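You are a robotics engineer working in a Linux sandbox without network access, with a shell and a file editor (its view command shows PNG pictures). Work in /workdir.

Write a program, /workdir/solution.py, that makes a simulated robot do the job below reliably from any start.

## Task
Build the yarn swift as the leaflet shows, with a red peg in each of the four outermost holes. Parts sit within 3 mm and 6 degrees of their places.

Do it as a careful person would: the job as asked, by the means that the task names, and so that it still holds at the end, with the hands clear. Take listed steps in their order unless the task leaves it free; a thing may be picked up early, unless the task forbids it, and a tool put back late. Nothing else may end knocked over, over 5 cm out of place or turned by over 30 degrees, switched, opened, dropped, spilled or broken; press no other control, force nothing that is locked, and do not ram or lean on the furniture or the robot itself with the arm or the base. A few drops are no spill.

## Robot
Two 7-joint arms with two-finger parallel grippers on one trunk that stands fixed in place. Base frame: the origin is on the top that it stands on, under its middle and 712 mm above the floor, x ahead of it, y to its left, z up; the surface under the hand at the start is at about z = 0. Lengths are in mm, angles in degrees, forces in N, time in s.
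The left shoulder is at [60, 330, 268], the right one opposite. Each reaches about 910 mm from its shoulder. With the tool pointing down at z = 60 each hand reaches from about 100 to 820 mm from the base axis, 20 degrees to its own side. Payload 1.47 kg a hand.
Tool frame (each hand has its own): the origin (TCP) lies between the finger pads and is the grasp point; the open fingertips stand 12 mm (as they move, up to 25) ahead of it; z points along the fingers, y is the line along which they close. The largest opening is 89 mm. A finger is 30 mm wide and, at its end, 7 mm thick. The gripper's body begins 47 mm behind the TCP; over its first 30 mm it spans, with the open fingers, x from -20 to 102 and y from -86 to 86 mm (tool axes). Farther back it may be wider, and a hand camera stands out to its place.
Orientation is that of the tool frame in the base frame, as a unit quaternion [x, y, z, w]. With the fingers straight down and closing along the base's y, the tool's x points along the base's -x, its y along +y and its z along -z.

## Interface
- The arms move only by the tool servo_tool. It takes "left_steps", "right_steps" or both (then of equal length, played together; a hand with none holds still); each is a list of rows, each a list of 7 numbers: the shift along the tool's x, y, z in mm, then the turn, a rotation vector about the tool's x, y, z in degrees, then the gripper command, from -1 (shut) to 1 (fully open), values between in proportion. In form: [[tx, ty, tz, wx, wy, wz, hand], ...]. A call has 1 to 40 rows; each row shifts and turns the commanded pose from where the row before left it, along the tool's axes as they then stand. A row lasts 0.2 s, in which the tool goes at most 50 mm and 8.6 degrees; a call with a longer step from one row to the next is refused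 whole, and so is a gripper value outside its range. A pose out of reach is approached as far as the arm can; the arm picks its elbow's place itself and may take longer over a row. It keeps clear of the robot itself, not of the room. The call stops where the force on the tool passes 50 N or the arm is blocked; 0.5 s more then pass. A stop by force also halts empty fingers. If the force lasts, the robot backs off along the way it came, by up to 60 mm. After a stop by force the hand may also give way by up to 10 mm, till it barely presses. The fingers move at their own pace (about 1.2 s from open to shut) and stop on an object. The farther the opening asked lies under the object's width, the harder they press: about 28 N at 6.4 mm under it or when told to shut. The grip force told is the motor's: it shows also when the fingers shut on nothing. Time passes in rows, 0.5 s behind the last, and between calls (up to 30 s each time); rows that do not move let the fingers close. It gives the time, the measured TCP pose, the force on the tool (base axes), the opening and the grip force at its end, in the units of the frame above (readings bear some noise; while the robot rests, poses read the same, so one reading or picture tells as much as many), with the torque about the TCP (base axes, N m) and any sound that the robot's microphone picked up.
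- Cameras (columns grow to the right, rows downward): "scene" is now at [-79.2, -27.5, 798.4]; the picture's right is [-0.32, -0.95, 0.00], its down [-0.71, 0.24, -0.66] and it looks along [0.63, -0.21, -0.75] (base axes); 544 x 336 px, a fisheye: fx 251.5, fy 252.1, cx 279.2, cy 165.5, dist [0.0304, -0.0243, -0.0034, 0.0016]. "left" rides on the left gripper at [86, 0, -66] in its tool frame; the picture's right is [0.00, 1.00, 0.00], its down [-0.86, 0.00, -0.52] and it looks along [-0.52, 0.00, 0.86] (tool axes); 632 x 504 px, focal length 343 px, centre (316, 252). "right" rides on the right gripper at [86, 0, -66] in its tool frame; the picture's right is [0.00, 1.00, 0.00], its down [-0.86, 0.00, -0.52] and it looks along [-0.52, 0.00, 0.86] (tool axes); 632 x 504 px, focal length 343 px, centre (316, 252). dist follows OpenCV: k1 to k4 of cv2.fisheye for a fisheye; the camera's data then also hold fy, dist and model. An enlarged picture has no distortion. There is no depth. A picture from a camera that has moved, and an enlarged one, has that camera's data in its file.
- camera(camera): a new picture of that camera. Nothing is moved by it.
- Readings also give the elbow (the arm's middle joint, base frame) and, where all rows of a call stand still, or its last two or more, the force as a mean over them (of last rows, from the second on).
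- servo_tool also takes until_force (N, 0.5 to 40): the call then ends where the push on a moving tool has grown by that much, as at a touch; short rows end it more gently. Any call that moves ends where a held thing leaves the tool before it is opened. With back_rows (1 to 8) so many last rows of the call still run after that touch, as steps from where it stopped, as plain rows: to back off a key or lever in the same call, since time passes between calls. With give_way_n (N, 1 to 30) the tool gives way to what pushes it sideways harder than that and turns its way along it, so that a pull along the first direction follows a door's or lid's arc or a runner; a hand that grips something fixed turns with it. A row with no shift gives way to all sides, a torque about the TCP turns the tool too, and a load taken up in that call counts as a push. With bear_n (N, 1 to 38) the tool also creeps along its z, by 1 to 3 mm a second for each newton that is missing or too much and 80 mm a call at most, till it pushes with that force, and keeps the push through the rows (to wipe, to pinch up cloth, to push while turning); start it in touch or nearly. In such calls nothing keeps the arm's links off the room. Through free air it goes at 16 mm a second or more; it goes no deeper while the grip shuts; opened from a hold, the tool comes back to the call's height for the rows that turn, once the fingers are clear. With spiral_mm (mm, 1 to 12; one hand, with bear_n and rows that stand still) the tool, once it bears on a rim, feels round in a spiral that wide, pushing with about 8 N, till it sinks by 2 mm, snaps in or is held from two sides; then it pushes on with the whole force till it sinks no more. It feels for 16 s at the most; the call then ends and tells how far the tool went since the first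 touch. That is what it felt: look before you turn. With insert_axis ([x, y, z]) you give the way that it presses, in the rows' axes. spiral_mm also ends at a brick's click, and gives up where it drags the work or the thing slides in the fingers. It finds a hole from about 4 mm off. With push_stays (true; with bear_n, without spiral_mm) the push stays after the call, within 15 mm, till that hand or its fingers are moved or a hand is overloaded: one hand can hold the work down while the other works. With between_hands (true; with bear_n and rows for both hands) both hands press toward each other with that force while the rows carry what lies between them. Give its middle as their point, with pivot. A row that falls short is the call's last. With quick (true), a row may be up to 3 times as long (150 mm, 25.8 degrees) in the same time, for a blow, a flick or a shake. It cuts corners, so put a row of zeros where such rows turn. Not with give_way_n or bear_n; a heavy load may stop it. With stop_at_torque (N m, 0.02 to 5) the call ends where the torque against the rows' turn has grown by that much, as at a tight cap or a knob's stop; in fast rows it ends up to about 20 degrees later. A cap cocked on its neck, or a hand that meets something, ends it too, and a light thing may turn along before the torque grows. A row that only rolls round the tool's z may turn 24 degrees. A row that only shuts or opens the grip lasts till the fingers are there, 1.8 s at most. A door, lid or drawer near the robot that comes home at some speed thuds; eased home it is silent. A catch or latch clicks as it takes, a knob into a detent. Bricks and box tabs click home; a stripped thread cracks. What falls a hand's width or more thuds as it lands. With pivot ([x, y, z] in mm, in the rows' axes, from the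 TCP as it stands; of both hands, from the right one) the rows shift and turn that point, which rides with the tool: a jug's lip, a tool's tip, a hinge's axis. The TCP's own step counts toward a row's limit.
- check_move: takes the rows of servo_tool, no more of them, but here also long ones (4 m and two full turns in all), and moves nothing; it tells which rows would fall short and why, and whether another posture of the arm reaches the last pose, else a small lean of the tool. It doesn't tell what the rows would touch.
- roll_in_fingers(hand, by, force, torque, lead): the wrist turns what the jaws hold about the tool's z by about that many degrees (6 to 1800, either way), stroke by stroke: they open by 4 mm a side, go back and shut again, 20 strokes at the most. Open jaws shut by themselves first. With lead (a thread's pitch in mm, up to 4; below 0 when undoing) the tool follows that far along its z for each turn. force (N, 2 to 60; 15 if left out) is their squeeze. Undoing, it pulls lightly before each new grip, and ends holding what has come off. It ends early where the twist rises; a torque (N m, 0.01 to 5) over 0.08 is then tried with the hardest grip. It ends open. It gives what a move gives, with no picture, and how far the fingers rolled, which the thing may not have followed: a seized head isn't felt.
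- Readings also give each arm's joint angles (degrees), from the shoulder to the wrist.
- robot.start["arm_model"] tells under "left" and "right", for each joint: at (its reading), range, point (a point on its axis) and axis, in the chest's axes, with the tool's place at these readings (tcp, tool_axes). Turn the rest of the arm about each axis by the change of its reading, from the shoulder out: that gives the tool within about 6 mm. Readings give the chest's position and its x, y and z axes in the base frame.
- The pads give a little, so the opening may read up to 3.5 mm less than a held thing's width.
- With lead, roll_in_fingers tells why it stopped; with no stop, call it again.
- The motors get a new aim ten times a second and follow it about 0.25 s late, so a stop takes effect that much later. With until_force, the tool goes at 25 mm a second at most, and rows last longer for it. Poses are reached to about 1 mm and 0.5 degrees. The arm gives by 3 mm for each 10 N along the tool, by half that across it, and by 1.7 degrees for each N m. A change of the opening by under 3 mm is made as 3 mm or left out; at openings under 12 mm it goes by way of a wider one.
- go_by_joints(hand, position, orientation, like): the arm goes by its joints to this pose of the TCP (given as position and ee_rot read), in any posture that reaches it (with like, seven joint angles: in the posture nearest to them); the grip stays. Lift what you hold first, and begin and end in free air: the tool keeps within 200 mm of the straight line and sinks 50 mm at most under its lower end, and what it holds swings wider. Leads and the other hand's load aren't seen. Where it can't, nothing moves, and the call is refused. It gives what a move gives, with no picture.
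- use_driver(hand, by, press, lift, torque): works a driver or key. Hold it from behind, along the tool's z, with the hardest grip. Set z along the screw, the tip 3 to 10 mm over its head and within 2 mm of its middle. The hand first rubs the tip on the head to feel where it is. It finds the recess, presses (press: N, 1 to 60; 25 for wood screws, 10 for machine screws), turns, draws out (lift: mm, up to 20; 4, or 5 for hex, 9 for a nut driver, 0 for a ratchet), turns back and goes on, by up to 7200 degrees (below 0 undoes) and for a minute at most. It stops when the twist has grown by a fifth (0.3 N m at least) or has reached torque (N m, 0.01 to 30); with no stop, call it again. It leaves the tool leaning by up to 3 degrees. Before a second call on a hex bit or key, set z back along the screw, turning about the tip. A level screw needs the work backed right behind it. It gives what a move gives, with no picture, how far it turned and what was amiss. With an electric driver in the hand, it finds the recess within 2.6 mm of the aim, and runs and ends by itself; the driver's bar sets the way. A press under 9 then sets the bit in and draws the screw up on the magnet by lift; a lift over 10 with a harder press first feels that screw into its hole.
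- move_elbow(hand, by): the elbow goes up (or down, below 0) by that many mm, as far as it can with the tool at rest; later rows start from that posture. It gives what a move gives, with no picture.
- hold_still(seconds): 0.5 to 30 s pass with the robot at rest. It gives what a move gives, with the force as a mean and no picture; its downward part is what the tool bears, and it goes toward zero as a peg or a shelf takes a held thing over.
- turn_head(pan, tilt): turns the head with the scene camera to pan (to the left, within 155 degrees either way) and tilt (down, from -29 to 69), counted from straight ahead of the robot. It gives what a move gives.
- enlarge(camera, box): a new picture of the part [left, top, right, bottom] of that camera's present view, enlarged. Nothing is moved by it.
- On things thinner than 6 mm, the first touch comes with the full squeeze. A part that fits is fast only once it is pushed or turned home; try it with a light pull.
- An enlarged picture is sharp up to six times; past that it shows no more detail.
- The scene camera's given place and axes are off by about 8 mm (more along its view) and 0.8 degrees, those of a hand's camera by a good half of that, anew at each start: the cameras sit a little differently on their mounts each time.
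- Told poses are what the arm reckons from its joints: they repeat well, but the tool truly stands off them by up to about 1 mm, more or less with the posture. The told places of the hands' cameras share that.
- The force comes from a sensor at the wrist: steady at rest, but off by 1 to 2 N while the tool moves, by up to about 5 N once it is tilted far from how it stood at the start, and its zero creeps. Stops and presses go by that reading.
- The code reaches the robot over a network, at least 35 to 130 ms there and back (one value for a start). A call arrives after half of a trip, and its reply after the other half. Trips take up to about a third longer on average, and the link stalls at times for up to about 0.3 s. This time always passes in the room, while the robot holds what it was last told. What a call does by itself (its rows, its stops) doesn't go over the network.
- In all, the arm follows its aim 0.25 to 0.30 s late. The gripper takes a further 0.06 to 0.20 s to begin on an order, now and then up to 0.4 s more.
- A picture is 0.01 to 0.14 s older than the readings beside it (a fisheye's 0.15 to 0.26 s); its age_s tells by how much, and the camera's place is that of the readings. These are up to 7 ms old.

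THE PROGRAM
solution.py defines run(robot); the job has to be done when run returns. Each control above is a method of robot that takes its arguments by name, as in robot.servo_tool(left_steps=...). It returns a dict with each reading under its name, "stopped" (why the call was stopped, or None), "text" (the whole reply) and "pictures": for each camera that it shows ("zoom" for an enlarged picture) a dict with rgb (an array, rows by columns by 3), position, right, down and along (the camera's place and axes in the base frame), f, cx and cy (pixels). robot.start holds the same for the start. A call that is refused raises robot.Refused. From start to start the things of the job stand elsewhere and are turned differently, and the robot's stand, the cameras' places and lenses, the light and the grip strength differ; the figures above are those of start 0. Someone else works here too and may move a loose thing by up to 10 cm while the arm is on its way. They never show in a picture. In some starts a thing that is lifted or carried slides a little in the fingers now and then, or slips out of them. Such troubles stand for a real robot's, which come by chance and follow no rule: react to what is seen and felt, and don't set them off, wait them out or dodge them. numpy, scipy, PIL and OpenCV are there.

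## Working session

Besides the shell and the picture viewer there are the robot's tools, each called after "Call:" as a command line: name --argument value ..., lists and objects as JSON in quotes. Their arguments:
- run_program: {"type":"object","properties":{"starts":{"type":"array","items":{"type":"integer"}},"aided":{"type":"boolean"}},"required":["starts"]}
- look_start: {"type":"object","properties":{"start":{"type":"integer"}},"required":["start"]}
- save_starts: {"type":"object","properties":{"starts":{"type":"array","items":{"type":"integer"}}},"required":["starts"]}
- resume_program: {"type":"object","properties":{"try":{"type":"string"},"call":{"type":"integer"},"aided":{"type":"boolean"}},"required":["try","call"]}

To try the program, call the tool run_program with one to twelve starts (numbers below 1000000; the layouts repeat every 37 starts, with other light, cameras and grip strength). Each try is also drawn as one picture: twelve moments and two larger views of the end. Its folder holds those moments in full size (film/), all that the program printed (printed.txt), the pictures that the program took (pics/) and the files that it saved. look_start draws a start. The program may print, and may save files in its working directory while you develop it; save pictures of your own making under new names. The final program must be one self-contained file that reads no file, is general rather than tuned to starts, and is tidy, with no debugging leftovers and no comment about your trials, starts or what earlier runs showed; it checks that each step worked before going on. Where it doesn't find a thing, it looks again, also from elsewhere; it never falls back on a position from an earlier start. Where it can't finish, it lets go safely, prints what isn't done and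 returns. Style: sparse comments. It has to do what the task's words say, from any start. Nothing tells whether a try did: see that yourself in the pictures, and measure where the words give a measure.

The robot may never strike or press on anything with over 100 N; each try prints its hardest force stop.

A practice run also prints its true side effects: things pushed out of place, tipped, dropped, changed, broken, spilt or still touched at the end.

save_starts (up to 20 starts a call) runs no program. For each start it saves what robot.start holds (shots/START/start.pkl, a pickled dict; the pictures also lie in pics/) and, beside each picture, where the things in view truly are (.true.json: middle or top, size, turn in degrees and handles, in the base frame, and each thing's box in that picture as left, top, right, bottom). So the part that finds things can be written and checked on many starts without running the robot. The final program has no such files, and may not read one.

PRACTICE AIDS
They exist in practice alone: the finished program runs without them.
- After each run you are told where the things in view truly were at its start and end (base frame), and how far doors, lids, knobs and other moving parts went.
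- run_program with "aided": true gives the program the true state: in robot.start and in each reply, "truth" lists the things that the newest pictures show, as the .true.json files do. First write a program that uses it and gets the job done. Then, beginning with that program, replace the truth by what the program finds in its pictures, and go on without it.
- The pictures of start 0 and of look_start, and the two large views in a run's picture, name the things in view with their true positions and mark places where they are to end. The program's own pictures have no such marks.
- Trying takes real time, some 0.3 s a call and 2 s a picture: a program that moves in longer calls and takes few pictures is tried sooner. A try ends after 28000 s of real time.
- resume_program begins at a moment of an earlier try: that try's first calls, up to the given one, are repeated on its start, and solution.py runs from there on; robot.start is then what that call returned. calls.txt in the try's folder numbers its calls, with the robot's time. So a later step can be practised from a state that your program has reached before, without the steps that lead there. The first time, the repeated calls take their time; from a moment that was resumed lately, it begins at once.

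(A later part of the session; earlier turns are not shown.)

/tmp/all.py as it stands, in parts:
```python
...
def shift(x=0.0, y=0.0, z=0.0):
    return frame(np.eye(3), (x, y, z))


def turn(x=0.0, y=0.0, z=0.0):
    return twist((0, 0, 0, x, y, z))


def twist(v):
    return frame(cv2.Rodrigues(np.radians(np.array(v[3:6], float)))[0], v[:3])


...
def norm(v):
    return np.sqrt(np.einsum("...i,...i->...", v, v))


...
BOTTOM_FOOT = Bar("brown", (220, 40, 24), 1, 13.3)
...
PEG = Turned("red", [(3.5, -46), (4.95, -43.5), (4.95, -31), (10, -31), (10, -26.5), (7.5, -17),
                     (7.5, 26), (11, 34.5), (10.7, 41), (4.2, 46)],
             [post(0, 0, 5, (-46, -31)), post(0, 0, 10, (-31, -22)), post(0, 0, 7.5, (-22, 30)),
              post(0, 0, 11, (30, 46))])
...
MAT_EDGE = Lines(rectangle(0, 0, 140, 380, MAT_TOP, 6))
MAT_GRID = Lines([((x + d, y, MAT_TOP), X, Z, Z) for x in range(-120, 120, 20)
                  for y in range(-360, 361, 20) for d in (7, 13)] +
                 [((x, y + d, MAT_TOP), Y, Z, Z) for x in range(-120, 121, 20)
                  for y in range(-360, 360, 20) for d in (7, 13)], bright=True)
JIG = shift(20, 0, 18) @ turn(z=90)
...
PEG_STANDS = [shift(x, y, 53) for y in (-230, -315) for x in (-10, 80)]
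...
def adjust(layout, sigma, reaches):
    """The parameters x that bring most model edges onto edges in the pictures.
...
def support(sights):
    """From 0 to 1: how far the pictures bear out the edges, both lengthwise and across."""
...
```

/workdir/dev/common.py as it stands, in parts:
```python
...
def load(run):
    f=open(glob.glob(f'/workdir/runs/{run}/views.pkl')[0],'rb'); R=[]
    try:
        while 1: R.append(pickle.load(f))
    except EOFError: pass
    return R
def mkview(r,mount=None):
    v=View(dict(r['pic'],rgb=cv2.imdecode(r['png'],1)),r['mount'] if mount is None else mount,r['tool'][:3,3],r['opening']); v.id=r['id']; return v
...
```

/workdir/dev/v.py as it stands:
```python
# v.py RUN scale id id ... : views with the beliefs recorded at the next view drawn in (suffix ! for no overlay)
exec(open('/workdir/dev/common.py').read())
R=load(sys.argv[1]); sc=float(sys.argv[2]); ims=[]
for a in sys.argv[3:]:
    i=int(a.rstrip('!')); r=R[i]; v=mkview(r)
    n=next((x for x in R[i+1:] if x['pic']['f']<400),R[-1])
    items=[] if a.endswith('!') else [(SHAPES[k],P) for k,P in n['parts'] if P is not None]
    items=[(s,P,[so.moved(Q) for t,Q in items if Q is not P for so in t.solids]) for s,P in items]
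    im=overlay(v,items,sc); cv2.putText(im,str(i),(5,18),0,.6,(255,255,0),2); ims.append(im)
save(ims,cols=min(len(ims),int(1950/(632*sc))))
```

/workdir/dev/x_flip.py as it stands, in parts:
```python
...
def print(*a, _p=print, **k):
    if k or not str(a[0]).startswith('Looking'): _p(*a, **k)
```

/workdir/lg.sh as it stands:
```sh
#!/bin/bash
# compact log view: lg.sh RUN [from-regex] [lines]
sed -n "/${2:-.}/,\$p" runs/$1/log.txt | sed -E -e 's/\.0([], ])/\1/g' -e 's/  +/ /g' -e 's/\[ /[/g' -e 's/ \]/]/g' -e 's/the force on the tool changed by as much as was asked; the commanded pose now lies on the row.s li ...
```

Call:
run_program --starts '[70,72,65,75,74,76]' --aided true

```text
start 70: the program ran to its end; ended at 675 s after 499 calls; force stops 0; side effects: none; picture: runs/045_start70/film.png
truly, at the start (base frame, mm): swift cross foot middle [337.0, -48.0, 18.0], turned -79.0 degrees; swift collar middle [224.0, -179.0, 17.0], turned 41.0 degrees; plain swift arm middle [150.0, -155.0, 15.0], turned -90.0 degrees; teal swift arm middle [150.0, -545.0, 15.0], turned -90.0 degrees; swift peg middle [255.0, -580.0, 53.0], turned -90.0 degrees; swift peg middle [255.0, -665.0, 53.0], turned -90.0 degrees; swift peg middle [345.0, -580.0, 53.0], turned -90.0 degrees; swift peg middle [345.0, -665.0, 53.0], turned -90.0 degrees; felt pen middle [612.0, -124.0, 298.0], turned 56.0 degrees; jute pouch middle [635.0, -93.0, 310.0], turned -90.0 degrees; sealed crayon case middle [625.0, 137.0, 422.0], turned -90.0 degrees; twine roll middle [624.0, -333.0, 322.0], turned -90.0 degrees; twine roll middle [624.0, -333.0, 246.0], turned -90.0 degrees; yarn swift leaflet middle [510.0, -350.0, 133.0], turned -90.0 degrees; twine roll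 middle [624.0, -397.0, 322.0], turned -90.0 degrees; big clear tub middle [624.0, -397.0, 296.0], turned -90.0 degrees
truly, at the end (base frame, mm): swift cross foot middle [337.0, -48.0, 18.0], turned -79.0 degrees; swift spindle middle [255.0, -50.0, 50.0], turned -90.0 degrees; swift collar middle [224.0, -179.0, 17.0], turned 41.0 degrees; plain swift arm middle [150.0, -155.0, 15.0], turned -90.0 degrees; teal swift arm middle [150.0, -545.0, 15.0], turned -90.0 degrees; swift peg middle [255.0, -580.0, 53.0], turned -90.0 degrees; swift peg middle [255.0, -665.0, 53.0], turned -90.0 degrees; paper towel roll middle [590.0, 433.0, 302.0], turned 90.0 degrees; felt pen middle [613.0, -64.0, 298.0], turned -100.0 degrees; felt pen middle [612.0, -80.0, 302.0], turned -99.0 degrees; felt pen middle [612.0, -95.0, 302.0], turned 50.0 degrees; felt pen middle [612.0, -124.0, 298.0], turned 56.0 degrees; jute pouch middle [635.0, -93.0, 310.0], turned -90.0 degrees; sealed crayon case middle [625.0, 137.0, 422.0], turned -90.0 degrees; swift bottom foot middle [285.0, -350.0, 18.0], turned -90.0 degrees; yarn swift leaflet middle [510.0, -350.0, 133.0], turned -90.0 degrees
truly, parts that move: left socket flap turns from 0 (shut) to 95 (open) degrees: -0 at the start, -0 to -0 on the way, -0 at the end
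Looking again: the cross foot isn't where it was seen
Not done: cross foot, spindle, collar, plain arm, teal arm, peg, peg, peg, peg.

start 72: the program ran to its end; ended at 467 s after 347 calls; force stops 0; side effects: none; picture: runs/045_start72/film.png
truly, at the start (base frame, mm): swift cross foot middle [334.0, -32.0, 18.0], turned -95.0 degrees; swift spindle middle [255.0, -50.0, 50.0], turned -90.0 degrees; swift collar middle [370.0, -286.0, 17.0], turned -57.0 degrees; plain swift arm middle [169.0, -94.0, 15.0], turned -102.0 degrees; teal swift arm middle [149.0, -569.0, 15.0], turned -86.0 degrees; swift peg middle [255.0, -580.0, 53.0], turned -90.0 degrees; swift peg middle [255.0, -665.0, 53.0], turned -90.0 degrees; swift peg middle [345.0, -580.0, 53.0], turned -90.0 degrees; swift peg middle [345.0, -665.0, 53.0], turned -90.0 degrees; felt pen middle [613.0, -64.0, 298.0], turned -100.0 degrees; felt pen middle [612.0, -80.0, 302.0], turned -99.0 degrees; felt pen middle [623.0, -58.0, 298.0], turned 55.0 degrees; felt pen middle [612.0, -95.0, 302.0], turned 50.0 degrees; felt pen middle [625.0, -99.0, 298.0], turned -103.0 degrees; felt pen middle [612.0, -124.0, 298.0], turned 56.0 degrees; jute pouch middle [635.0, -93.0, 310.0], turned -90.0 degrees
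truly, at the end (base frame, mm): swift cross foot middle [283.0, -350.0, 18.0], turned 180.0 degrees; swift spindle middle [284.0, -350.0, 54.0], turned -150.0 degrees; swift collar middle [284.0, -351.0, 41.0], turned -79.0 degrees; plain swift arm middle [284.0, -350.0, 61.0], turned 135.0 degrees; teal swift arm middle [284.0, -350.0, 61.0], turned 45.0 degrees; swift peg middle [401.0, -234.0, 101.0], turned -15.0 degrees; swift peg middle [400.0, -467.0, 101.0], turned -42.0 degrees; swift peg middle [167.0, -467.0, 101.0], turned -105.0 degrees; swift peg middle [168.0, -233.0, 101.0], turned 0.0 degrees; coloured pencil middle [610.0, -701.0, 308.0], turned -133.0 degrees; coloured pencil middle [617.0, -671.0, 307.0], turned 117.0 degrees; coloured pencil middle [616.0, -728.0, 307.0], turned -155.0 degrees; paper towel roll middle [590.0, 433.0, 302.0], turned 90.0 degrees; coloured pencil middle [623.0, -714.0, 305.0], turned 143.0 degrees; jute pouch middle [635.0, -692.0, 310.0], turned -90.0 degrees; coloured pencil middle [654.0, -683.0, 310.0], turned -10.0 degrees
truly, parts that move: left socket flap turns from 0 (shut) to 95 (open) degrees: -0 at the start, -0 to -0 on the way, -0 at the end
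The yarn swift is built.

start 65: the program ran to its end; ended at 476 s after 358 calls; force stops 0; side effects: none; picture: runs/045_start65/film.png
truly, at the start (base frame, mm): swift cross foot middle [397.0, 70.0, 17.0], turned 9.0 degrees; swift spindle middle [255.0, 50.0, 50.0], turned -90.0 degrees; swift collar middle [323.0, -46.0, 17.0], turned 104.0 degrees; plain swift arm middle [150.0, -55.0, 15.0], turned -90.0 degrees; teal swift arm middle [202.0, -414.0, 15.0], turned -177.0 degrees; swift peg middle [255.0, -480.0, 53.0], turned -90.0 degrees; swift peg middle [255.0, -565.0, 53.0], turned -90.0 degrees; swift peg middle [345.0, -480.0, 53.0], turned -90.0 degrees; swift peg middle [345.0, -565.0, 53.0], turned -90.0 degrees; jute pouch middle [635.0, 7.0, 310.0], turned -90.0 degrees; twine roll middle [624.0, -233.0, 246.0], turned -90.0 degrees; twine roll middle [624.0, -233.0, 322.0], turned -90.0 degrees; yarn swift leaflet middle [510.0, -250.0, 133.0], turned -90.0 degrees; twine roll middle [624.0, -297.0, 246.0], turned -90.0 degrees; big clear tub middle [624.0, -297.0, 296.0], turned -90.0 degrees; twine roll middle [624.0, -297.0, 322.0], turned -90.0 degrees
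truly, at the end (base frame, mm): swift cross foot middle [285.0, -248.0, 18.0], turned 0.0 degrees; swift spindle middle [285.0, -248.0, 54.0], turned -139.0 degrees; swift collar middle [285.0, -249.0, 41.0], turned 75.0 degrees; plain swift arm middle [285.0, -248.0, 61.0], turned 134.0 degrees; teal swift arm middle [286.0, -248.0, 61.0], turned -135.0 degrees; swift peg middle [403.0, -132.0, 99.0], turned -15.0 degrees; swift peg middle [170.0, -129.0, 101.0], turned 29.0 degrees; swift peg middle [168.0, -363.0, 102.0], turned -75.0 degrees; swift peg middle [400.0, -366.0, 101.0], turned -61.0 degrees; felt pen middle [612.0, 20.0, 302.0], turned -99.0 degrees; felt pen middle [612.0, 5.0, 302.0], turned 50.0 degrees; felt pen middle [612.0, -24.0, 298.0], turned 56.0 degrees; jute pouch middle [635.0, 7.0, 310.0], turned -90.0 degrees; paper towel roll middle [590.0, 533.0, 302.0], turned 90.0 degrees; sealed crayon case middle [625.0, 237.0, 422.0], turned -90.0 degrees; twine roll middle [624.0, -233.0, 246.0], turned -90.0 degrees
truly, parts that move: left socket flap turns from 0 (shut) to 95 (open) degrees: -0 at the start, -0 to -0 on the way, -0 at the end
The yarn swift is built.

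start 75: the program ran to its end; ended at 645 s after 445 calls; force stops 0; side effects: none; picture: runs/045_start75/film.png
truly, at the start (base frame, mm): swift cross foot middle [364.0, 90.0, 18.0], turned -114.0 degrees; swift spindle middle [255.0, 50.0, 50.0], turned -90.0 degrees; swift collar middle [204.0, -283.0, 17.0], turned -179.0 degrees; plain swift arm middle [152.0, -70.0, 15.0], turned -105.0 degrees; teal swift arm middle [128.0, -592.0, 15.0], turned -74.0 degrees; swift peg middle [255.0, -480.0, 53.0], turned -90.0 degrees; swift peg middle [255.0, -565.0, 53.0], turned -90.0 degrees; swift peg middle [345.0, -565.0, 53.0], turned -90.0 degrees; jute pouch middle [635.0, 7.0, 310.0], turned -90.0 degrees; twine roll middle [623.0, -233.0, 246.0], turned -90.0 degrees; yarn swift leaflet middle [510.0, -250.0, 133.0], turned -90.0 degrees; twine roll middle [623.0, -233.0, 322.0], turned -90.0 degrees; twine roll middle [623.0, -297.0, 246.0], turned -90.0 degrees; big clear tub middle [623.0, -297.0, 296.0], turned -90.0 degrees; twine roll middle [623.0, -297.0, 322.0], turned -90.0 degrees; swift bottom foot middle [285.0, -250.0, 18.0], turned -90.0 degrees
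truly, at the end (base frame, mm): swift cross foot middle [285.0, -250.0, 18.0], turned 180.0 degrees; swift spindle middle [285.0, -250.0, 54.0], turned -135.0 degrees; swift collar middle [285.0, -250.0, 41.0], turned 172.0 degrees; plain swift arm middle [285.0, -250.0, 61.0], turned 135.0 degrees; teal swift arm middle [285.0, -250.0, 61.0], turned 45.0 degrees; swift peg middle [402.0, -133.0, 101.0], turned -29.0 degrees; swift peg middle [168.0, -134.0, 101.0], turned 16.0 degrees; swift peg middle [402.0, -366.0, 101.0], turned -61.0 degrees; felt pen middle [612.0, 5.0, 302.0], turned 50.0 degrees; felt pen middle [612.0, -24.0, 298.0], turned 56.0 degrees; jute pouch middle [635.0, 7.0, 310.0], turned -90.0 degrees; paper towel roll middle [590.0, 533.0, 302.0], turned 90.0 degrees; sealed crayon case middle [625.0, 236.0, 422.0], turned -90.0 degrees; twine roll middle [623.0, -233.0, 322.0], turned -90.0 degrees; twine roll middle [623.0, -233.0, 246.0], turned -90.0 degrees; left socket flap middle [579.0, 500.0, 4.0], turned to -0.0 degrees (shut 0.0, open 95.0)
truly, parts that move: left socket flap turns from 0 (shut) to 95 (open) degrees: -0 at the start, -0 to -0 on the way, -0 at the end
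Looking again: stopped in row 6 (right hand): the held thing left the tool; the commanded pose is now the measured one
Looking again: stopped in row 5 (right hand): the held thing left the tool; the commanded pose is now the measured one
The yarn swift is built.

start 74: the program ran to its end; ended at 601 s after 449 calls; force stops 0; side effects: none; picture: runs/045_start74/film.png
truly, at the start (base frame, mm): swift cross foot middle [365.0, -140.0, 18.0], turned -90.0 degrees; swift spindle middle [255.0, -100.0, 50.0], turned -90.0 degrees; swift collar middle [223.0, -325.0, 17.0], turned -19.0 degrees; plain swift arm middle [150.0, -205.0, 15.0], turned -90.0 degrees; teal swift arm middle [150.0, -595.0, 15.0], turned -90.0 degrees; swift peg middle [255.0, -630.0, 53.0], turned -90.0 degrees; swift peg middle [255.0, -715.0, 53.0], turned -90.0 degrees; swift peg middle [345.0, -630.0, 53.0], turned -90.0 degrees; swift peg middle [345.0, -715.0, 53.0], turned -90.0 degrees; felt pen middle [613.0, -114.0, 298.0], turned -100.0 degrees; felt pen middle [612.0, -130.0, 302.0], turned -99.0 degrees; felt pen middle [623.0, -108.0, 298.0], turned 55.0 degrees; felt pen middle [612.0, -145.0, 302.0], turned 50.0 degrees; felt pen middle [625.0, -149.0, 298.0], turned -103.0 degrees; felt pen middle [612.0, -174.0, 298.0], turned 56.0 degrees; jute pouch middle [635.0, -143.0, 310.0], turned -90.0 degrees
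truly, at the end (base frame, mm): swift cross foot middle [284.0, -400.0, 18.0], turned 0.0 degrees; swift spindle middle [284.0, -400.0, 54.0], turned -150.0 degrees; swift collar middle [284.0, -400.0, 41.0], turned -36.0 degrees; plain swift arm middle [285.0, -400.0, 61.0], turned 135.0 degrees; teal swift arm middle [285.0, -400.0, 61.0], turned 45.0 degrees; swift peg middle [401.0, -283.0, 101.0], turned -29.0 degrees; swift peg middle [402.0, -517.0, 101.0], turned -60.0 degrees; swift peg middle [168.0, -517.0, 101.0], turned -119.0 degrees; swift peg middle [168.0, -283.0, 101.0], turned -18.0 degrees; coloured pencil middle [610.0, -751.0, 308.0], turned -133.0 degrees; coloured pencil middle [610.0, -771.0, 308.0], turned -146.0 degrees; paper towel roll middle [590.0, 383.0, 302.0], turned 90.0 degrees; coloured pencil middle [617.0, -721.0, 307.0], turned 117.0 degrees; coloured pencil middle [616.0, -778.0, 307.0], turned -155.0 degrees; jute pouch middle [635.0, -742.0, 310.0], turned -90.0 degrees; coloured pencil middle [654.0, -733.0, 310.0], turned -10.0 degrees
truly, parts that move: left socket flap turns from 0 (shut) to 95 (open) degrees: -0 at the start, -0 to -0 on the way, -0 at the end
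Looking again: stopped in row 8 (right hand): the held thing left the tool; the commanded pose is now the measured one
Looking again: stopped in row 6 (right hand): the held thing left the tool; the commanded pose is now the measured one
The yarn swift is built.

start 76: the program ran to its end; ended at 529 s after 385 calls; force stops 0; side effects: none; picture: runs/045_start76/film.png
truly, at the start (base frame, mm): swift cross foot middle [328.0, -50.0, 18.0], turned 87.0 degrees; swift collar middle [357.0, -307.0, 17.0], turned 37.0 degrees; plain swift arm middle [150.0, -155.0, 15.0], turned -90.0 degrees; teal swift arm middle [171.0, -499.0, 15.0], turned 177.0 degrees; swift peg middle [255.0, -580.0, 53.0], turned -90.0 degrees; swift peg middle [255.0, -665.0, 53.0], turned -90.0 degrees; swift peg middle [345.0, -580.0, 53.0], turned -90.0 degrees; swift peg middle [345.0, -665.0, 53.0], turned -90.0 degrees; felt pen middle [612.0, -95.0, 302.0], turned 50.0 degrees; felt pen middle [612.0, -124.0, 298.0], turned 56.0 degrees; jute pouch middle [635.0, -93.0, 310.0], turned -90.0 degrees; sealed crayon case middle [625.0, 137.0, 422.0], turned -90.0 degrees; twine roll middle [624.0, -333.0, 322.0], turned -90.0 degrees; twine roll middle [624.0, -333.0, 246.0], turned -90.0 degrees; yarn swift leaflet middle [510.0, -350.0, 133.0], turned -90.0 degrees; twine roll middle [624.0, -397.0, 322.0], turned -90.0 degrees
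truly, at the end (base frame, mm): swift cross foot middle [286.0, -350.0, 18.0], turned -1.0 degrees; swift spindle middle [286.0, -350.0, 54.0], turned -150.0 degrees; swift collar middle [286.0, -350.0, 41.0], turned 0.0 degrees; plain swift arm middle [286.0, -350.0, 61.0], turned 134.0 degrees; teal swift arm middle [286.0, -350.0, 61.0], turned -136.0 degrees; swift peg middle [405.0, -236.0, 101.0], turned -16.0 degrees; swift peg middle [401.0, -469.0, 101.0], turned -45.0 degrees; swift peg middle [167.0, -465.0, 101.0], turned -107.0 degrees; swift peg middle [171.0, -232.0, 101.0], turned 0.0 degrees; coloured pencil middle [610.0, -701.0, 308.0], turned -133.0 degrees; coloured pencil middle [617.0, -670.0, 307.0], turned 117.0 degrees; coloured pencil middle [616.0, -728.0, 307.0], turned -155.0 degrees; paper towel roll middle [590.0, 433.0, 302.0], turned 90.0 degrees; jute pouch middle [635.0, -692.0, 310.0], turned -90.0 degrees; coloured pencil middle [654.0, -683.0, 310.0], turned -10.0 degrees; felt pen middle [612.0, -882.0, 305.0], turned -52.0 degrees
truly, parts that move: left socket flap turns from 0 (shut) to 95 (open) degrees: -0 at the start, -0 to -0 on the way, -0 at the end
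The yarn swift is built.
```

```bash
cd /workdir && W=170 ./lg.sh 045_start70 . 45 | grep -v "locate peg"; python dev/v.py 045_start70 1 2 3 4 5
```

```text
[3 2] head [247. -360. 0.]
[18 27] mat [278. -343.8 0. 0. 0. 1.] 0.72941816
[28 44] cal [0.7 -9.9 -5.9 -0.5 0.7 -0.1 -3.8 -6. 0. 0. 0. -1.1] [274.3 -349.9 0. 0. 0. -0.1] [0.7 0.7 0.6 0.6 0. 0.7 0.] 0.60
[28 44] cal [-8.2 -5.1 -3.3 -0.3 0.6 -0.1 -8.1 3.5 0. 0. 0. -1.1] [269.9 -340.5 0. 0. 0. -0.1] [0.7 0.7 0.6 0.6 0. 0.7 0.7] 0.65
[28 44] board 0.12 [-4.6 0.2 0. 0. 0. 0.]
[28 44] locate bottom foot [0 1 2 3] 1 0.86 [0.1 0.2 -0. -0.1 -0.4 0.] T [285 -350 18] -90.0/0 e[5. 9.7 -0.]
[28 44] locate spindle [0 1 2 3] 1 0.89 [-0.3 0.9 -0.5 0.7 0.3 -0.] T [255 -50 50] -90.0/0 e[4.9 10.4 -0.5]
[28 44] MISS cross foot [0 1 2 3] 1 0.31 [-6.6 -0.1 -1.4 0.5 -0.9 0.6] T [337 -48 18] -79.0/0 e[-53.7 -292.4 -1.4]
[28 44] find cross foot 8 0.84 T [337 -48 18] -79.0/0 e[5.1 9.8 -0.8]
[28 44] MISS collar [0 1 2 3] 1 0.16 [4.4 2.7 -0.6 -0.1 -0.2 0.] T [224 -179 17] 41.0/0 e[70.3 -158.7 23.4]
[28 44] find collar 4 0.94 T [224 -179 17] 41.0/0 e[4.9 9.8 -0.2]
[28 44] MISS plain arm [0 1 2 3] 11 0.18 [0.4 1.8 -1.1 0.7 0.5 -0.2] T [150 -155 15] -90.0/0 e[140.3 -183.5 44.9]
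[28 44] find plain arm 8 0.92 T [150 -155 15] -90.0/0 e[4.6 10.2 -1.2]
[28 44] MISS teal arm [0 1 2 3] 1 0.12 [2.5 -0.3 -1. 0.1 -0.9 -1.7] T [150 -545 15] -90.0/0 e[7.1 399.9 -2.2]
[28 44] find teal arm 8 0.93 T [150 -545 15] -90.0/0 e[4.7 9.9 -0.6]
[28 44] ===== cross foot
[29 44] plan cross foot 1.3 0 24 [0. 0. 30.] [50.7 432. 31.4 50.1 -0.4 -0.2] [-2.2 273. 32.4 2.1 -0. -0.] z 106
[34 73] MISS cross foot [7 8] 1 0.36 [-0.6 -4.5 0.9 0.5 0. 0.2] T [337 -48 18] -79.0/0 e[4.5 5.4 0.1]
[34 73] TROUBLE the cross foot isn't where it was seen
[49 91] board 0.76 [0.1 0.1 0. 0. 0. -0.]
[49 91] locate bottom foot [9 10 11 12] 1 0.87 [0.1 -0. -0.1 -0.2 -0.1 0.1] 
[49 91] locate spindle [9 10 11 12] 1 0.86 [-0.7 -0.2 -0.6 -0.4 0.4 0.] 
[49 91] locate collar [9 10 11 12] 1 0.92 [-0.1 -0.1 -0.3 0.1 -0.5 -0.] T [224 -179 17] 41.0/0 e[5. 9.8 -0.4]
[49 91] locate plain arm [9 10 11 12] 1 0.94 [-0. -0.3 -0. 0.1 -0.2 -0.] T [150 -155 15] -90.0/0 e[4.8 10.1 -1.3]
[49 91] locate teal arm [9 10 11 12] 1 0.93 [0.1 -0.2 0.1 -0. 0. -0.] T [150 -545 15] -90.0/0 e[4.9 9.8 -0.5]
[49 91] MISS cross foot [9 10 11 12] 1 0.32 [-6.1 0.1 -1.9 0.3 -0.3 -0.1] T [337 -48 18] -79.0/0 e[-52.9 -292.2 -2.1]
[49 91] find cross foot 8 0.58 T [337 -48 18] -79.0/0 e[5. 9.8 -1.1]
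[57 106] MISS cross foot [14 16] 2 0.66 [-0.6 0.6 0.7 0. -0.3 0.] T [337 -48 18] -79.0/0 e[4.4 10.4 -0.5]
[57 106] find cross foot 8 0.58 T [337 -48 18] -79.0/0 e[5. 9.8 -1.1]
[65 115] MISS cross foot [18 20] 2 0.63 [-0.6 0.4 0.6 0.1 -0.3 0.] T [337 -48 18] -79.0/0 e[4.4 10.2 -0.6]
[65 115] find cross foot 8 0.58 T [337 -48 18] -79.0/0 e[5. 9.8 -1.1]
[73 124] MISS cross foot [22 24] 2 0.67 [-0.6 0.2 0.4 0.1 -0.3 0.] T [337 -48 18] -79.0/0 e[4.5 10. -0.7]
[73 124] ===== cross foot
[74 125] no way
[87 136] .check right hand would fall short: row 7 8 (row 7: the arm is stretched; short by 20 mm and 0 degrees; no clear posture reaches the last pose from here
[88 136] .check right hand would fall short: row 7 8 9 10 (row 7: the arm is stretched; short by 16 mm and 0 degrees; no clear posture reaches the last pose fr
[89 136] .check right hand would fall short: row 9 10 (row 9: the arm is stretched; short by 10 mm and 0 degrees; no clear posture reaches the last pose from her
```

View /workdir/pics/a.png

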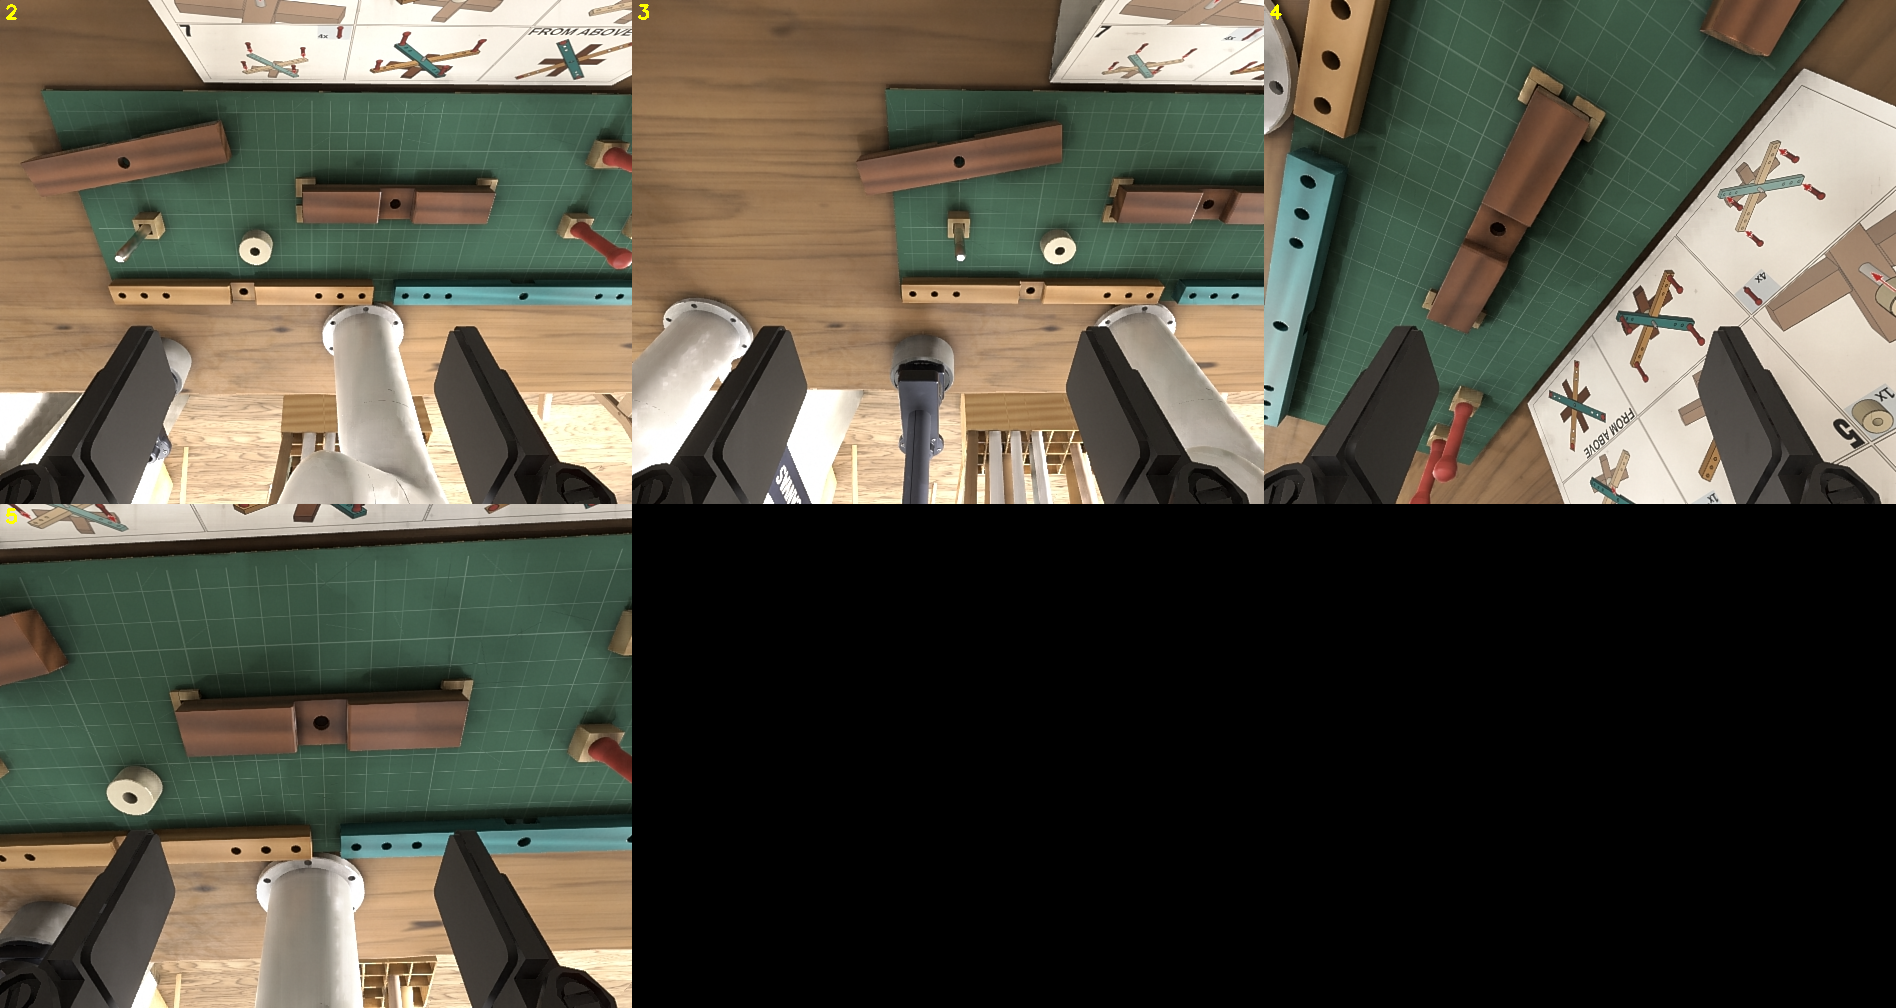

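```bash
cd /workdir && for r in $(ls runs | grep -E '^0(2[5-9]|3|4)'); do [ -f runs/$r/log.txt ] && grep -H "\] cal " runs/$r/log.txt | sed -E 's/runs.//; s/.log.txt:\[[0-9 ]+\] cal//; s/ +/ /g; s/\[ /[/g'; done | sort -t_ -k2,2 -V | awk '{split($1,a,"_"); if (a[2]!=p || $1==q) {print; q=$1}; p=a[2]}' | sed -E 's/ 0\. 0\. 0\. / /g' | cut -c1-150
```

```text
026_start3 [-1.2 2.3 8.3 0.4 0.4 0.6 -5.1 -6. 1. ] [264.8 -350. 0. ] [0.7 0.7 0.7 0.7 0.8 0.8 0.8] 0.70
026_start4 [2.2 -2.8 -0.4 0.2 -0.1 -0. 3. 2.4 1. ] [264.9 -349.6 0. ] [0.6 0.6 0.6 0.6 0.7 0.7 0.7] 0.72
030_start7 [0.9 -0.7 2.6 0.1 0.4 -0.1 -1.2 -5.8 1. ] [264.7 -349.8 -0. ] [0.7 0.7 0.6 0.7 0.8 0.8 0.7] 0.87
030_start8 [-2.5 1.1 7.4 0.3 0.2 0.1 -4.7 0.2 2. ] [264.8 -300. 0. ] [0.7 0.7 0.6 0.6 0.7 0.7 0.7] 0.77
026_start9 [-1.5 -5.9 0.9 -0. 0.2 -0.4 0.9 1.9 0. ] [264.9 -350.1 0. ] [0.6 0.5 0.5 0.5 0.6 0.6 0.6] 0.67
026_start10 [0.2 1.4 2.3 0.2 0.2 -0.3 0.8 -11.1 -0.1] [264.8 248.9 -0.1] [0.7 0.7 0.7 0.8 0.8 0.8 0.8] 0.57
030_start11 [3. -6.9 -6.7 -0.1 0.1 -0.4 5.7 -1.8 1. ] [265.4 -249.8 0. ] [0.6 0.6 0.6 0.6 0.8 0.7 0.7] 0.81
030_start15 [4.3 -0.2 -3.4 -0.4 0.1 -0.5 -7.3 -1.9 0.1] [264.7 -249.9 0.1] [0.7 0.7 0.6 0.6 0.8 0.7 0.7] 0.73
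030_start16 [0. -5.2 0. 0.2 -0. 0. 5.9 1.6 1. ] [263.8 -350.4 -0. ] [0.6 0.7 0.7 0.6 0.7 0.8 0.6] 0.68
030_start17 [6.8 0.2 -1.6 0.3 0.2 -0.1 -4. -7.5 -0.2] [264. -251.5 -0.2] [0.4 0.6 0.6 0.6 0.7 0.7 0.6] 0.66
035_start18 [1.6 -1.4 -2.5 0. -0.1 -0. 0.3 -0.5 0.1] [264.3 -300.5 0.1] [0.7 0.6 0.6 0.6 0.7 0.7 0.7] 0.80
035_start19 [3.6 1.2 7.8 0. -0. -0.2 -6.8 1.9 2. ] [265. -350.3 0. ] [0.6 0.6 0.6 0.6 0.7 0.7 0.7] 0.69
035_start20 [1.8 4.2 -5. 0.4 -0.3 -0.3 -8.4 0.1 2. ] [265.1 -300.1 0. ] [0.6 0.6 0.6 0.6 0.6 0.7 0.6] 0.84
034_start21 [-2.3 -6.6 -3.9 0.1 -0.3 0.3 8.3 5.3 0. ] [264.3 -150.7 0. ] [0.6 0.6 0.6 0.7 0.8 0.7 0.7] 0.82
034_start23 [-1.3 -0.7 0.2 -0.1 -0.3 0.4 -9. 5.8 1. ] [264.9 -350.2 0. ] [0.7 0.7 0.7 0.7 0.8 0.8 0.8] 0.76
034_start24 [5.6 -2.1 -1.7 -0.1 0.5 0.2 -5.6 -9.8 1. ] [264.3 -349.9 -0. ] [0.6 0.7 0.7 0.6 0.7 0.7 0.7] 0.67
034_start25 [-0.3 5.3 3.4 0.3 -0.2 -0.1 -11.6 5.9 -0. ] [264.4 -350.1 -0. ] [0.6 0.7 0.6 0.6 0.7 0.7 0.8] 0.73
034_start27 [-2.7 -3.4 3.6 0.2 0.1 0.1 4.2 1.5 0.1] [264.2 -150.5 0.1] [0.6 0.6 0.7 0.7 0.8 0.7 0.7] 0.51
034_start29 [0.6 -7.4 -4.4 -0. -0.1 -0. 8.3 2. -0. ] [264.3 -250. -0. ] [0.5 0.6 0.6 0.6 0.7 0.7 0.7] 0.65
035_start30 [1.8 -1.4 -4.8 -0. 0.4 0. 0.9 -5.9 -0. ] [264.9 -149.9 -0. ] [0.5 0.5 0.5 0.5 0.7 0.7 0.6] 0.64
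034_start31 [-0.9 3.7 4.5 -0.7 -0.1 -0.2 -21. 1.5 1. ] [264.9 -350.6 0. ] [0.6 0.6 0.6 0.6 0.6 0.7 0.7] 0.63
034_start31 [-2. -4.8 -0.7 -0.7 0. -0.2 -10.9 1.9 1.1] [275. -350.3 0.1] [0.6 0.6 0.6 0.6 0.1 0.7 0.1] 0.57
034_start32 [2.8 -1.9 7.3 0.2 0.3 0.2 -3.4 -6.1 0. ] [264.6 -350.1 0. ] [0.7 0.7 0.7 0.7 0.7 0.7 0.8] 0.82
035_start33 [-0.1 1. 8.5 0.2 -0.2 0. -10.8 5.1 -0.1] [265.2 -350.9 -0.1] [0.6 0.6 0.6 0.5 0.7 0.7 0.7] 0.73
035_start34 [1.8 3.4 -2.7 0.2 -0.2 0. -7. 1.4 -0. ] [265. -350.6 -0. ] [0.6 0.6 0.6 0.6 0.7 0.7 0.7] 0.68
035_start35 [3.1 2.9 2.3 -0.7 -0.3 -0. -11.2 1.2 -0. ] [264.8 -350.8 -0. ] [0.7 0.7 0.6 0.6 0.7 0.7 0.8] 0.67
035_start36 [1.3 -0.8 -6.8 0. 0.1 0.1 -0.4 -1.5 -0.9] [265.7 -349.6 0.1] [0.6 0.6 0.6 0.6 0.7 0.7 0.7] 0.73
037_start37 [0.8 -2. -6.7 0.3 -0.4 0. -9.5 3.6 -2. ] [264.5 -400.7 -0. ] [0.6 0.6 0.6 0.6 0.7 0.7 0.8] 0.70
036_start38 [0.1 -0.6 -9.2 -0.4 -0.2 -0.2 -2.2 6. 1. ] [265.4 -250. -0. ] [0.6 0.6 0.6 0.6 0.8 0.7 0.7] 0.76
038_start39 [-0.2 2.3 -3.9 -0.1 0.4 0.3 -8.9 -1.8 1. ] [265. -349.8 -0. ] [0.7 0.6 0.6 0.6 0.7 0.7 0.7] 0.78
037_start40 [-0. -6.8 -2.2 0. 0.2 0.1 4.8 1. -0.1] [264.8 -351. -0.1] [0.7 0.7 0.7 0.7 0.8 0.8 0.8] 0.74
037_start41 [-2.5 0.1 2.3 0. -0.1 -0. -7.3 5.8 -0. ] [264.7 -350.2 -0. ] [0.6 0.6 0.5 0.5 0.6 0.7 0.7] 0.67
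036_start42 [4. -2.2 -2.6 -0.2 -0.3 0.6 -2.2 -3.4 -0.1] [265.8 -351.4 -0.1] [0.6 0.6 0.6 0.7 0.6 0.7 0.6] 0.81
037_start43 [4. 0.8 0.1 0.6 0. -0.2 1. -2.2 -0. ] [265. -350.2 -0. ] [0.6 0.6 0.6 0.1 0.7 0.7 0.7] 0.84
037_start44 [-0.4 3.7 8.2 -0.3 0.5 -0.2 -11.1 -5.8 2. ] [264.7 -350. 0. ] [0.7 0.7 0.7 0.7 0.8 0.8 0.8] 0.87
038_start45 [2.5 -1.1 1.3 0.6 0.2 -0.4 1.3 -0.6 1. ] [264.1 -300.6 -0. ] [0.6 0.6 0.6 0.6 0.8 0.7 0.7] 0.76
037_start46 [5.5 5.6 4.5 -0.4 -0.2 -0.1 -15.1 -1.9 2. ] [264.7 -350.1 -0. ] [0.6 0.5 0.5 0.5 0.6 0.6 0.6] 0.67
038_start47 [-0.5 1.4 -11.5 -0.5 -0.3 -0.1 -7.1 -2.1 -0. ] [264.9 249.9 -0. ] [0.7 0.7 0.7 0.8 0.8 0.8 0.7] 0.62
041_start48 [3.3 -2.7 4.1 -0.3 0.1 -0.5 -6.2 -2.4 2. ] [265.1 -250.6 0. ] [0.7 0.7 0.7 0.6 0.8 0.8 0.7] 0.83
039_start49 [4.3 3.2 2. 0.6 0.2 -0.4 -5.4 -6.1 2.1] [265.4 -150.2 0.1] [0.5 0.5 0.5 0.4 0.6 0.7 0.5] 0.81
037_start50 [-2.2 0.2 -8.5 -0.2 0.1 0.1 -7.3 2. -0. ] [264.7 -350. -0. ] [0.6 0.6 0.5 0.5 0.6 0.6 0.7] 0.74
036_start51 [-3.6 2.9 2.6 -0.3 -0.3 -0.1 -7.4 5.2 1. ] [264.2 -250.9 -0. ] [0.6 0.7 0.6 0.7 0.8 0.7 0.7] 0.72
040_start52 [-3. -0.5 -1.1 -0.1 0.3 -0. 0.7 1.8 -0. ] [264.7 -250.2 -0. ] [0.7 0.6 0.6 0.6 0.7 0.7 0.7] 0.70
040_start53 [-1.5 -0.4 2. 0.1 0.1 0.2 1. 2.1 -0.1] [265. -349.9 -0.1] [0.7 0.7 0.6 0.6 0.8 0.8 0.7] 0.66
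040_start54 [3.3 1.4 6.9 -0.1 0.4 -0.2 -12. -5.7 -1. ] [264.4 -249.8 0. ] [0.7 0.7 0.7 0.7 0.7 0.7 0.7] 0.77
040_start55 [-3.7 1. 9.4 0.4 0.1 0.2 -2.3 3.8 1. ] [264.4 -300.2 -0. ] [0.6 0.5 0.5 0.5 0.6 0.6 0.6] 0.76
040_start56 [1.5 -2.9 -0.1 -0.3 -0.5 0.1 -2.5 5.1 -0. ] [265.5 -350.9 -0. ] [0.6 0.6 0.6 0.7 0.7 0.7 0.7] 0.67
040_start57 [-3.8 0.1 0.4 -0.6 0.1 -0.2 -11. 4.1 0.1] [265. -299.9 0.1] [0.5 0.5 0.5 0.5 0.5 0.6 0.5] 0.73
040_start58 [0.3 3.1 -0.8 -0.5 0. -0.2 -7.1 -2.4 -0. ] [264.9 -150.4 -0. ] [0.6 0.6 0.7 0.6 0.8 0.7 0.7] 0.86
036_start59 [-1.6 4.3 0.1 -0.1 0.2 0.5 -7.6 1.6 -0.1] [264.4 -250.4 -0.1] [0.6 0.7 0.6 0.7 0.7 0.7 0.7] 0.72
040_start60 [1.8 2.6 -3.5 -0. 0.1 -0.3 -7. -2. 2. ] [264.8 -350.2 -0. ] [0.7 0.7 0.7 0.7 0.7 0.8 0.8] 0.77
040_start61 [-6.9 4.3 -6.4 0.3 -0.2 -0.3 -5.1 9.4 0.9] [264.8 -350.7 -0.1] [0.7 0.7 0.7 0.7 0.7 0.8 0.8] 0.70
040_start62 [2.9 1.1 -11.1 0.7 0.1 -0.4 -6.5 -2.2 1.9] [265.3 -350.4 -0.1] [0.6 0.6 0.6 0.6 0.7 0.7 0.7] 0.72
043_start63 [1.4 -2.7 10. 0.8 0.1 0. 1.7 1.7 2. ] [265. -250.5 0. ] [0.7 0.7 0.7 0.7 0.8 0.7 0.8] 0.59
043_start64 [-1.7 -0.1 3.8 -0.3 -0.7 -0.5 -3.4 9.7 -0. ] [264.6 -150.3 -0. ] [0.6 0.6 0.6 0.7 0.8 0.7 0.7] 0.72
045_start65 [3.4 0.7 -3. -0.3 -0.2 -0.1 -6.7 -2.3 1. ] [264.9 -250.4 -0. ] [0.6 0.6 0.6 0.6 0.7 0.7 0.7] 0.82
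043_start67 [1.3 -0.1 6.7 0.4 -0.2 0.3 -0.5 -2.8 1. ] [264.8 -150.8 0. ] [0.6 0.6 0.6 0.7 0.8 0.7 0.7] 0.68
045_start70 [0.7 -9.9 -5.9 -0.5 0.7 -0.1 -3.8 -6. -1.1] [274.3 -349.9 -0.1] [0.7 0.7 0.6 0.6 0. 0.7 0. ] 0.60
045_start70 [-8.2 -5.1 -3.3 -0.3 0.6 -0.1 -8.1 3.5 -1.1] [269.9 -340.5 -0.1] [0.7 0.7 0.6 0.6 0. 0.7 0.7] 0.65
045_start72 [-0.8 0.3 1.1 0.3 0.4 -0.2 -2.9 -2.1 -0. ] [265.1 -350.1 -0. ] [0.7 0.6 0.6 0.6 0.8 0.8 0.8] 0.65
045_start74 [-3.3 3.5 -1.8 0.2 -0. 0.9 -4.8 3.9 1.1] [264.2 -400.2 0.1] [0.6 0.6 0.6 0.6 0.7 0.7 0.8] 0.67
045_start75 [-3.7 1.9 -0.8 -0.2 0. -0.3 -3.6 5.9 -0. ] [264.4 -250.1 -0. ] [0.7 0.7 0.7 0.6 0.8 0.8 0.7] 0.72
045_start76 [9.8 -1. 3.5 -0.1 -0.2 -0.4 -7.1 -5.7 2.1] [264.7 -349.9 0.1] [0.7 0.7 0.6 0.6 0.7 0.7 0.7] 0.79
```

```bash
cd /workdir && cat > dev/calset.py <<'E'
exec(open('/workdir/dev/common.py').read())
S={}
for d in sorted(glob.glob('/workdir/runs/0[2-9]*/views.pkl')):
    run=d.split('/')[-2]
    if int(run[:3])<26: continue
    f=open(d,'rb')
    try: R=[pickle.load(f) for _ in range(7)]
    except Exception: continue
    if R[6]['parts'] or abs(R[6]['tool'][2,3]-200)>3 or abs(R[3]['tool'][2,3]-330)>3: continue
    S[int(run.split('start')[1])]=[{k:v for k,v in r.items() if k not in('truth',)} for r in R]
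pickle.dump(S,open('/tmp/calset.pkl','wb')); print(len(S),sorted(S))
E
timeout 300 python dev/calset.py
cat > dev/caltest.py <<'E'
exec(open('/workdir/dev/common.py').read())
cv2.setNumThreads(1)
S=pickle.load(open('/tmp/calset.pkl','rb'))
SIG=(3, 3, 8, 0.5, 0.5, 0.5, 8, 8, 0, 0, 0, 1)
EDGE=[(MAT_EDGE, np.eye(4))]; FOOT=[(BOTTOM_FOOT, JIG)]; PEGS=[(PEG, p) for p in PEG_STANDS]; GRID=[(MAT_GRID, np.eye(4))]
def attempt(variant,views,error,B):
    def refine(guess, views, shapes, reaches, sig=SIG):
        def layout(x):
            error[:] = (guess + x)[:6]
            board = B @ twist((guess + x)[6:])
            return [(view, shape, board @ at, ()) for view in views for shape, at in shapes]
        return guess + adjust(layout, sig, reaches)
    x=np.zeros(12)
    if variant=='old':
        x=refine(x,views,EDGE+FOOT+PEGS,(22,10,4,1.5))
    if variant=='close':
        x=refine(x,views[4:],EDGE+FOOT+PEGS,(22,10,4))
        x=refine(x,views,EDGE+FOOT+PEGS,(4,1.5))
    if variant=='foot':
        x=refine(x,views[4:],FOOT+PEGS,(22,10,4))
        x=refine(x,views,EDGE+FOOT+PEGS,(4,1.5))
    if variant=='twice':
        x=refine(x,views,EDGE+FOOT+PEGS,(22,10),(0,)*6+SIG[6:])
        x=refine(x,views,EDGE+FOOT+PEGS,(16,8,4,1.5))
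    x=refine(x,views,GRID,(1.5,1.5))
    return x
variant=sys.argv[1]; only=[int(a) for a in sys.argv[2:]]
bad=0;n=0;t=time.time(); lo=[]
for s,R in sorted(S.items()):
    if only and s not in only: continue
    error=np.zeros(6); views=[mkview(r,error) for r in R]; B0=R[6]['board']; yb=round(B0[1,3]/50)*50
    for B in (B0,shift(279,yb+7)@turn(z=1.5)):
        x=attempt(variant,views,error,B); board=B@twist(x[6:])
        shares = np.array([support([(view, MAT_GRID, board, ())]) for view in views])
        foot = np.array([support([(view, BOTTOM_FOOT, board@JIG, ())]) for view in views[4:]])
        e=board[:2,3]-(265,yb); n+=1
        if norm(e)>2.5: bad+=1; print(variant,s,'BAD',e,shares.round(1),foot)
        else: lo.append((foot.min(),shares[4:].min(),s))
print(variant,bad,'/',n,'%.1f s each'%((time.time()-t)/n),np.array(sorted(lo)[:4]))
E
(OMP_NUM_THREADS=1 timeout 550 python dev/caltest.py old > /tmp/c1.txt &  OMP_NUM_THREADS=1 timeout 550 python dev/caltest.py foot > /tmp/c2.txt; wait); tail -15 /tmp/c1.txt /tmp/c2.txt
```

```text
61 [3, 4, 7, 8, 9, 10, 11, 15, 16, 17, 18, 19, 20, 21, 23, 24, 25, 27, 29, 30, 31, 32, 33, 34, 35, 36, 37, 38, 39, 40, 41, 42, 43, 44, 45, 46, 47, 48, 49, 50, 51, 52, 53, 54, 55, 56, 57, 58, 59, 60, 61, 62, 63, 64, 65, 67, 70, 72, 74, 75, 76]tail: option used in invalid context -- 1
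```

```bash
cd /workdir && cat /tmp/c1.txt /tmp/c2.txt
```

```text
old 9 BAD [-0.04  7.94] [0.1 0.  0.  0.  0.  0.  0. ] [0.22 0.06 0.12]
old 10 BAD [11.69  0.15] [0.7 0.7 0.8 0.7 0.  0.1 0.1] [0.19 0.31 0.12]
old 16 BAD [18.85 10.46] [0.6 0.7 0.6 0.5 0.2 0.8 0.6] [0.15 0.3  0.73]
old 19 BAD [5.23 9.76] [0.6 0.6 0.6 0.6 0.  0.7 0.7] [0.21 0.88 0.19]
old 23 BAD [4.22 7.37] [0.1 0.1 0.1 0.1 0.8 0.1 0.1] [0.93 0.23 0.2 ]
old 24 BAD [3.39 7.48] [0.6 0.7 0.7 0.6 0.1 0.7 0. ] [0.2  0.84 0.13]
old 25 BAD [8.43 1.71] [0.6 0.7 0.6 0.6 0.  0.7 0.1] [0.17 0.93 0.08]
old 31 BAD [ 9.98 -0.32] [0.6 0.6 0.6 0.6 0.1 0.7 0.1] [0.07 0.83 0.16]
old 37 BAD [13.35  4.67] [0.1 0.1 0.1 0.1 0.1 0.  0.7] [0.08 0.16 0.7 ]
old 46 BAD [2.17 4.5 ] [0.6 0.5 0.5 0.5 0.1 0.6 0.1] [0.14 0.81 0.25]
old 46 BAD [7.16 4.02] [0.6 0.5 0.5 0.5 0.1 0.6 0.1] [0.31 0.83 0.06]
old 57 BAD [6.68 3.72] [0.5 0.5 0.5 0.5 0.2 0.6 0.1] [0.25 0.8  0.07]
old 62 BAD [13.23  6.46] [0.6 0.  0.1 0.1 0.1 0.1 0.6] [0.02 0.11 0.78]
old 64 BAD [ 8.   -2.52] [0.6 0.6 0.6 0.7 0.1 0.1 0. ] [0.14 0.16 0.16]
old 70 BAD [4.88 9.5 ] [0.7 0.7 0.6 0.6 0.  0.7 0.7] [0.3  0.93 0.21]
old 70 BAD [4.88 9.5 ] [0.7 0.7 0.6 0.6 0.  0.7 0.7] [0.3  0.93 0.21]
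old 76 BAD [ 4.98 10.29] [0.7 0.7 0.6 0.6 0.1 0.7 0.7] [0.31 0.9  0.2 ]
old 17 / 122 1.1 s each [[ 0.6   0.56 17.  ]
 [ 0.6   0.56 17.  ]
 [ 0.61  0.68 19.  ]
 [ 0.64  0.53 57.  ]]
foot 11 BAD [ 8.93 14.77] [0.  0.  0.  0.  0.  0.  0.7] [0.12 0.08 0.82]
foot 15 BAD [2.65 0.34] [0.2 0.2 0.2 0.2 0.1 0.2 0.2] [0.39 0.43 0.45]
foot 19 BAD [5.23 9.76] [0.6 0.6 0.6 0.6 0.  0.7 0.7] [0.21 0.88 0.19]
foot 24 BAD [3.39 7.48] [0.6 0.7 0.7 0.6 0.1 0.7 0. ] [0.2  0.84 0.13]
foot 31 BAD [9.4  0.55] [0.6 0.6 0.6 0.6 0.1 0.7 0.1] [0.08 0.82 0.17]
foot 39 BAD [ 5.25 10.17] [0.7 0.6 0.6 0.6 0.  0.7 0.7] [0.33 0.89 0.18]
foot 40 BAD [ 9.68 13.5 ] [0.1 0.  0.  0.1 0.1 0.1 0.8] [0.34 0.06 0.72]
foot 46 BAD [3.99 7.89] [0.6 0.5 0.5 0.5 0.1 0.6 0.1] [0.13 0.82 0.17]
foot 46 BAD [3.99 7.91] [0.6 0.5 0.5 0.5 0.1 0.6 0.1] [0.13 0.81 0.17]
foot 70 BAD [4.88 9.5 ] [0.7 0.7 0.6 0.6 0.  0.7 0.7] [0.3  0.93 0.21]
foot 70 BAD [4.88 9.5 ] [0.7 0.7 0.6 0.6 0.  0.7 0.7] [0.3  0.93 0.21]
foot 76 BAD [ 4.98 10.29] [0.7 0.7 0.6 0.6 0.1 0.7 0.7] [0.3 0.9 0.2]
foot 12 / 122 0.7 s each [[ 0.6   0.56 17.  ]
 [ 0.6   0.56 17.  ]
 [ 0.61  0.68 19.  ]
 [ 0.64  0.53 57.  ]]
```

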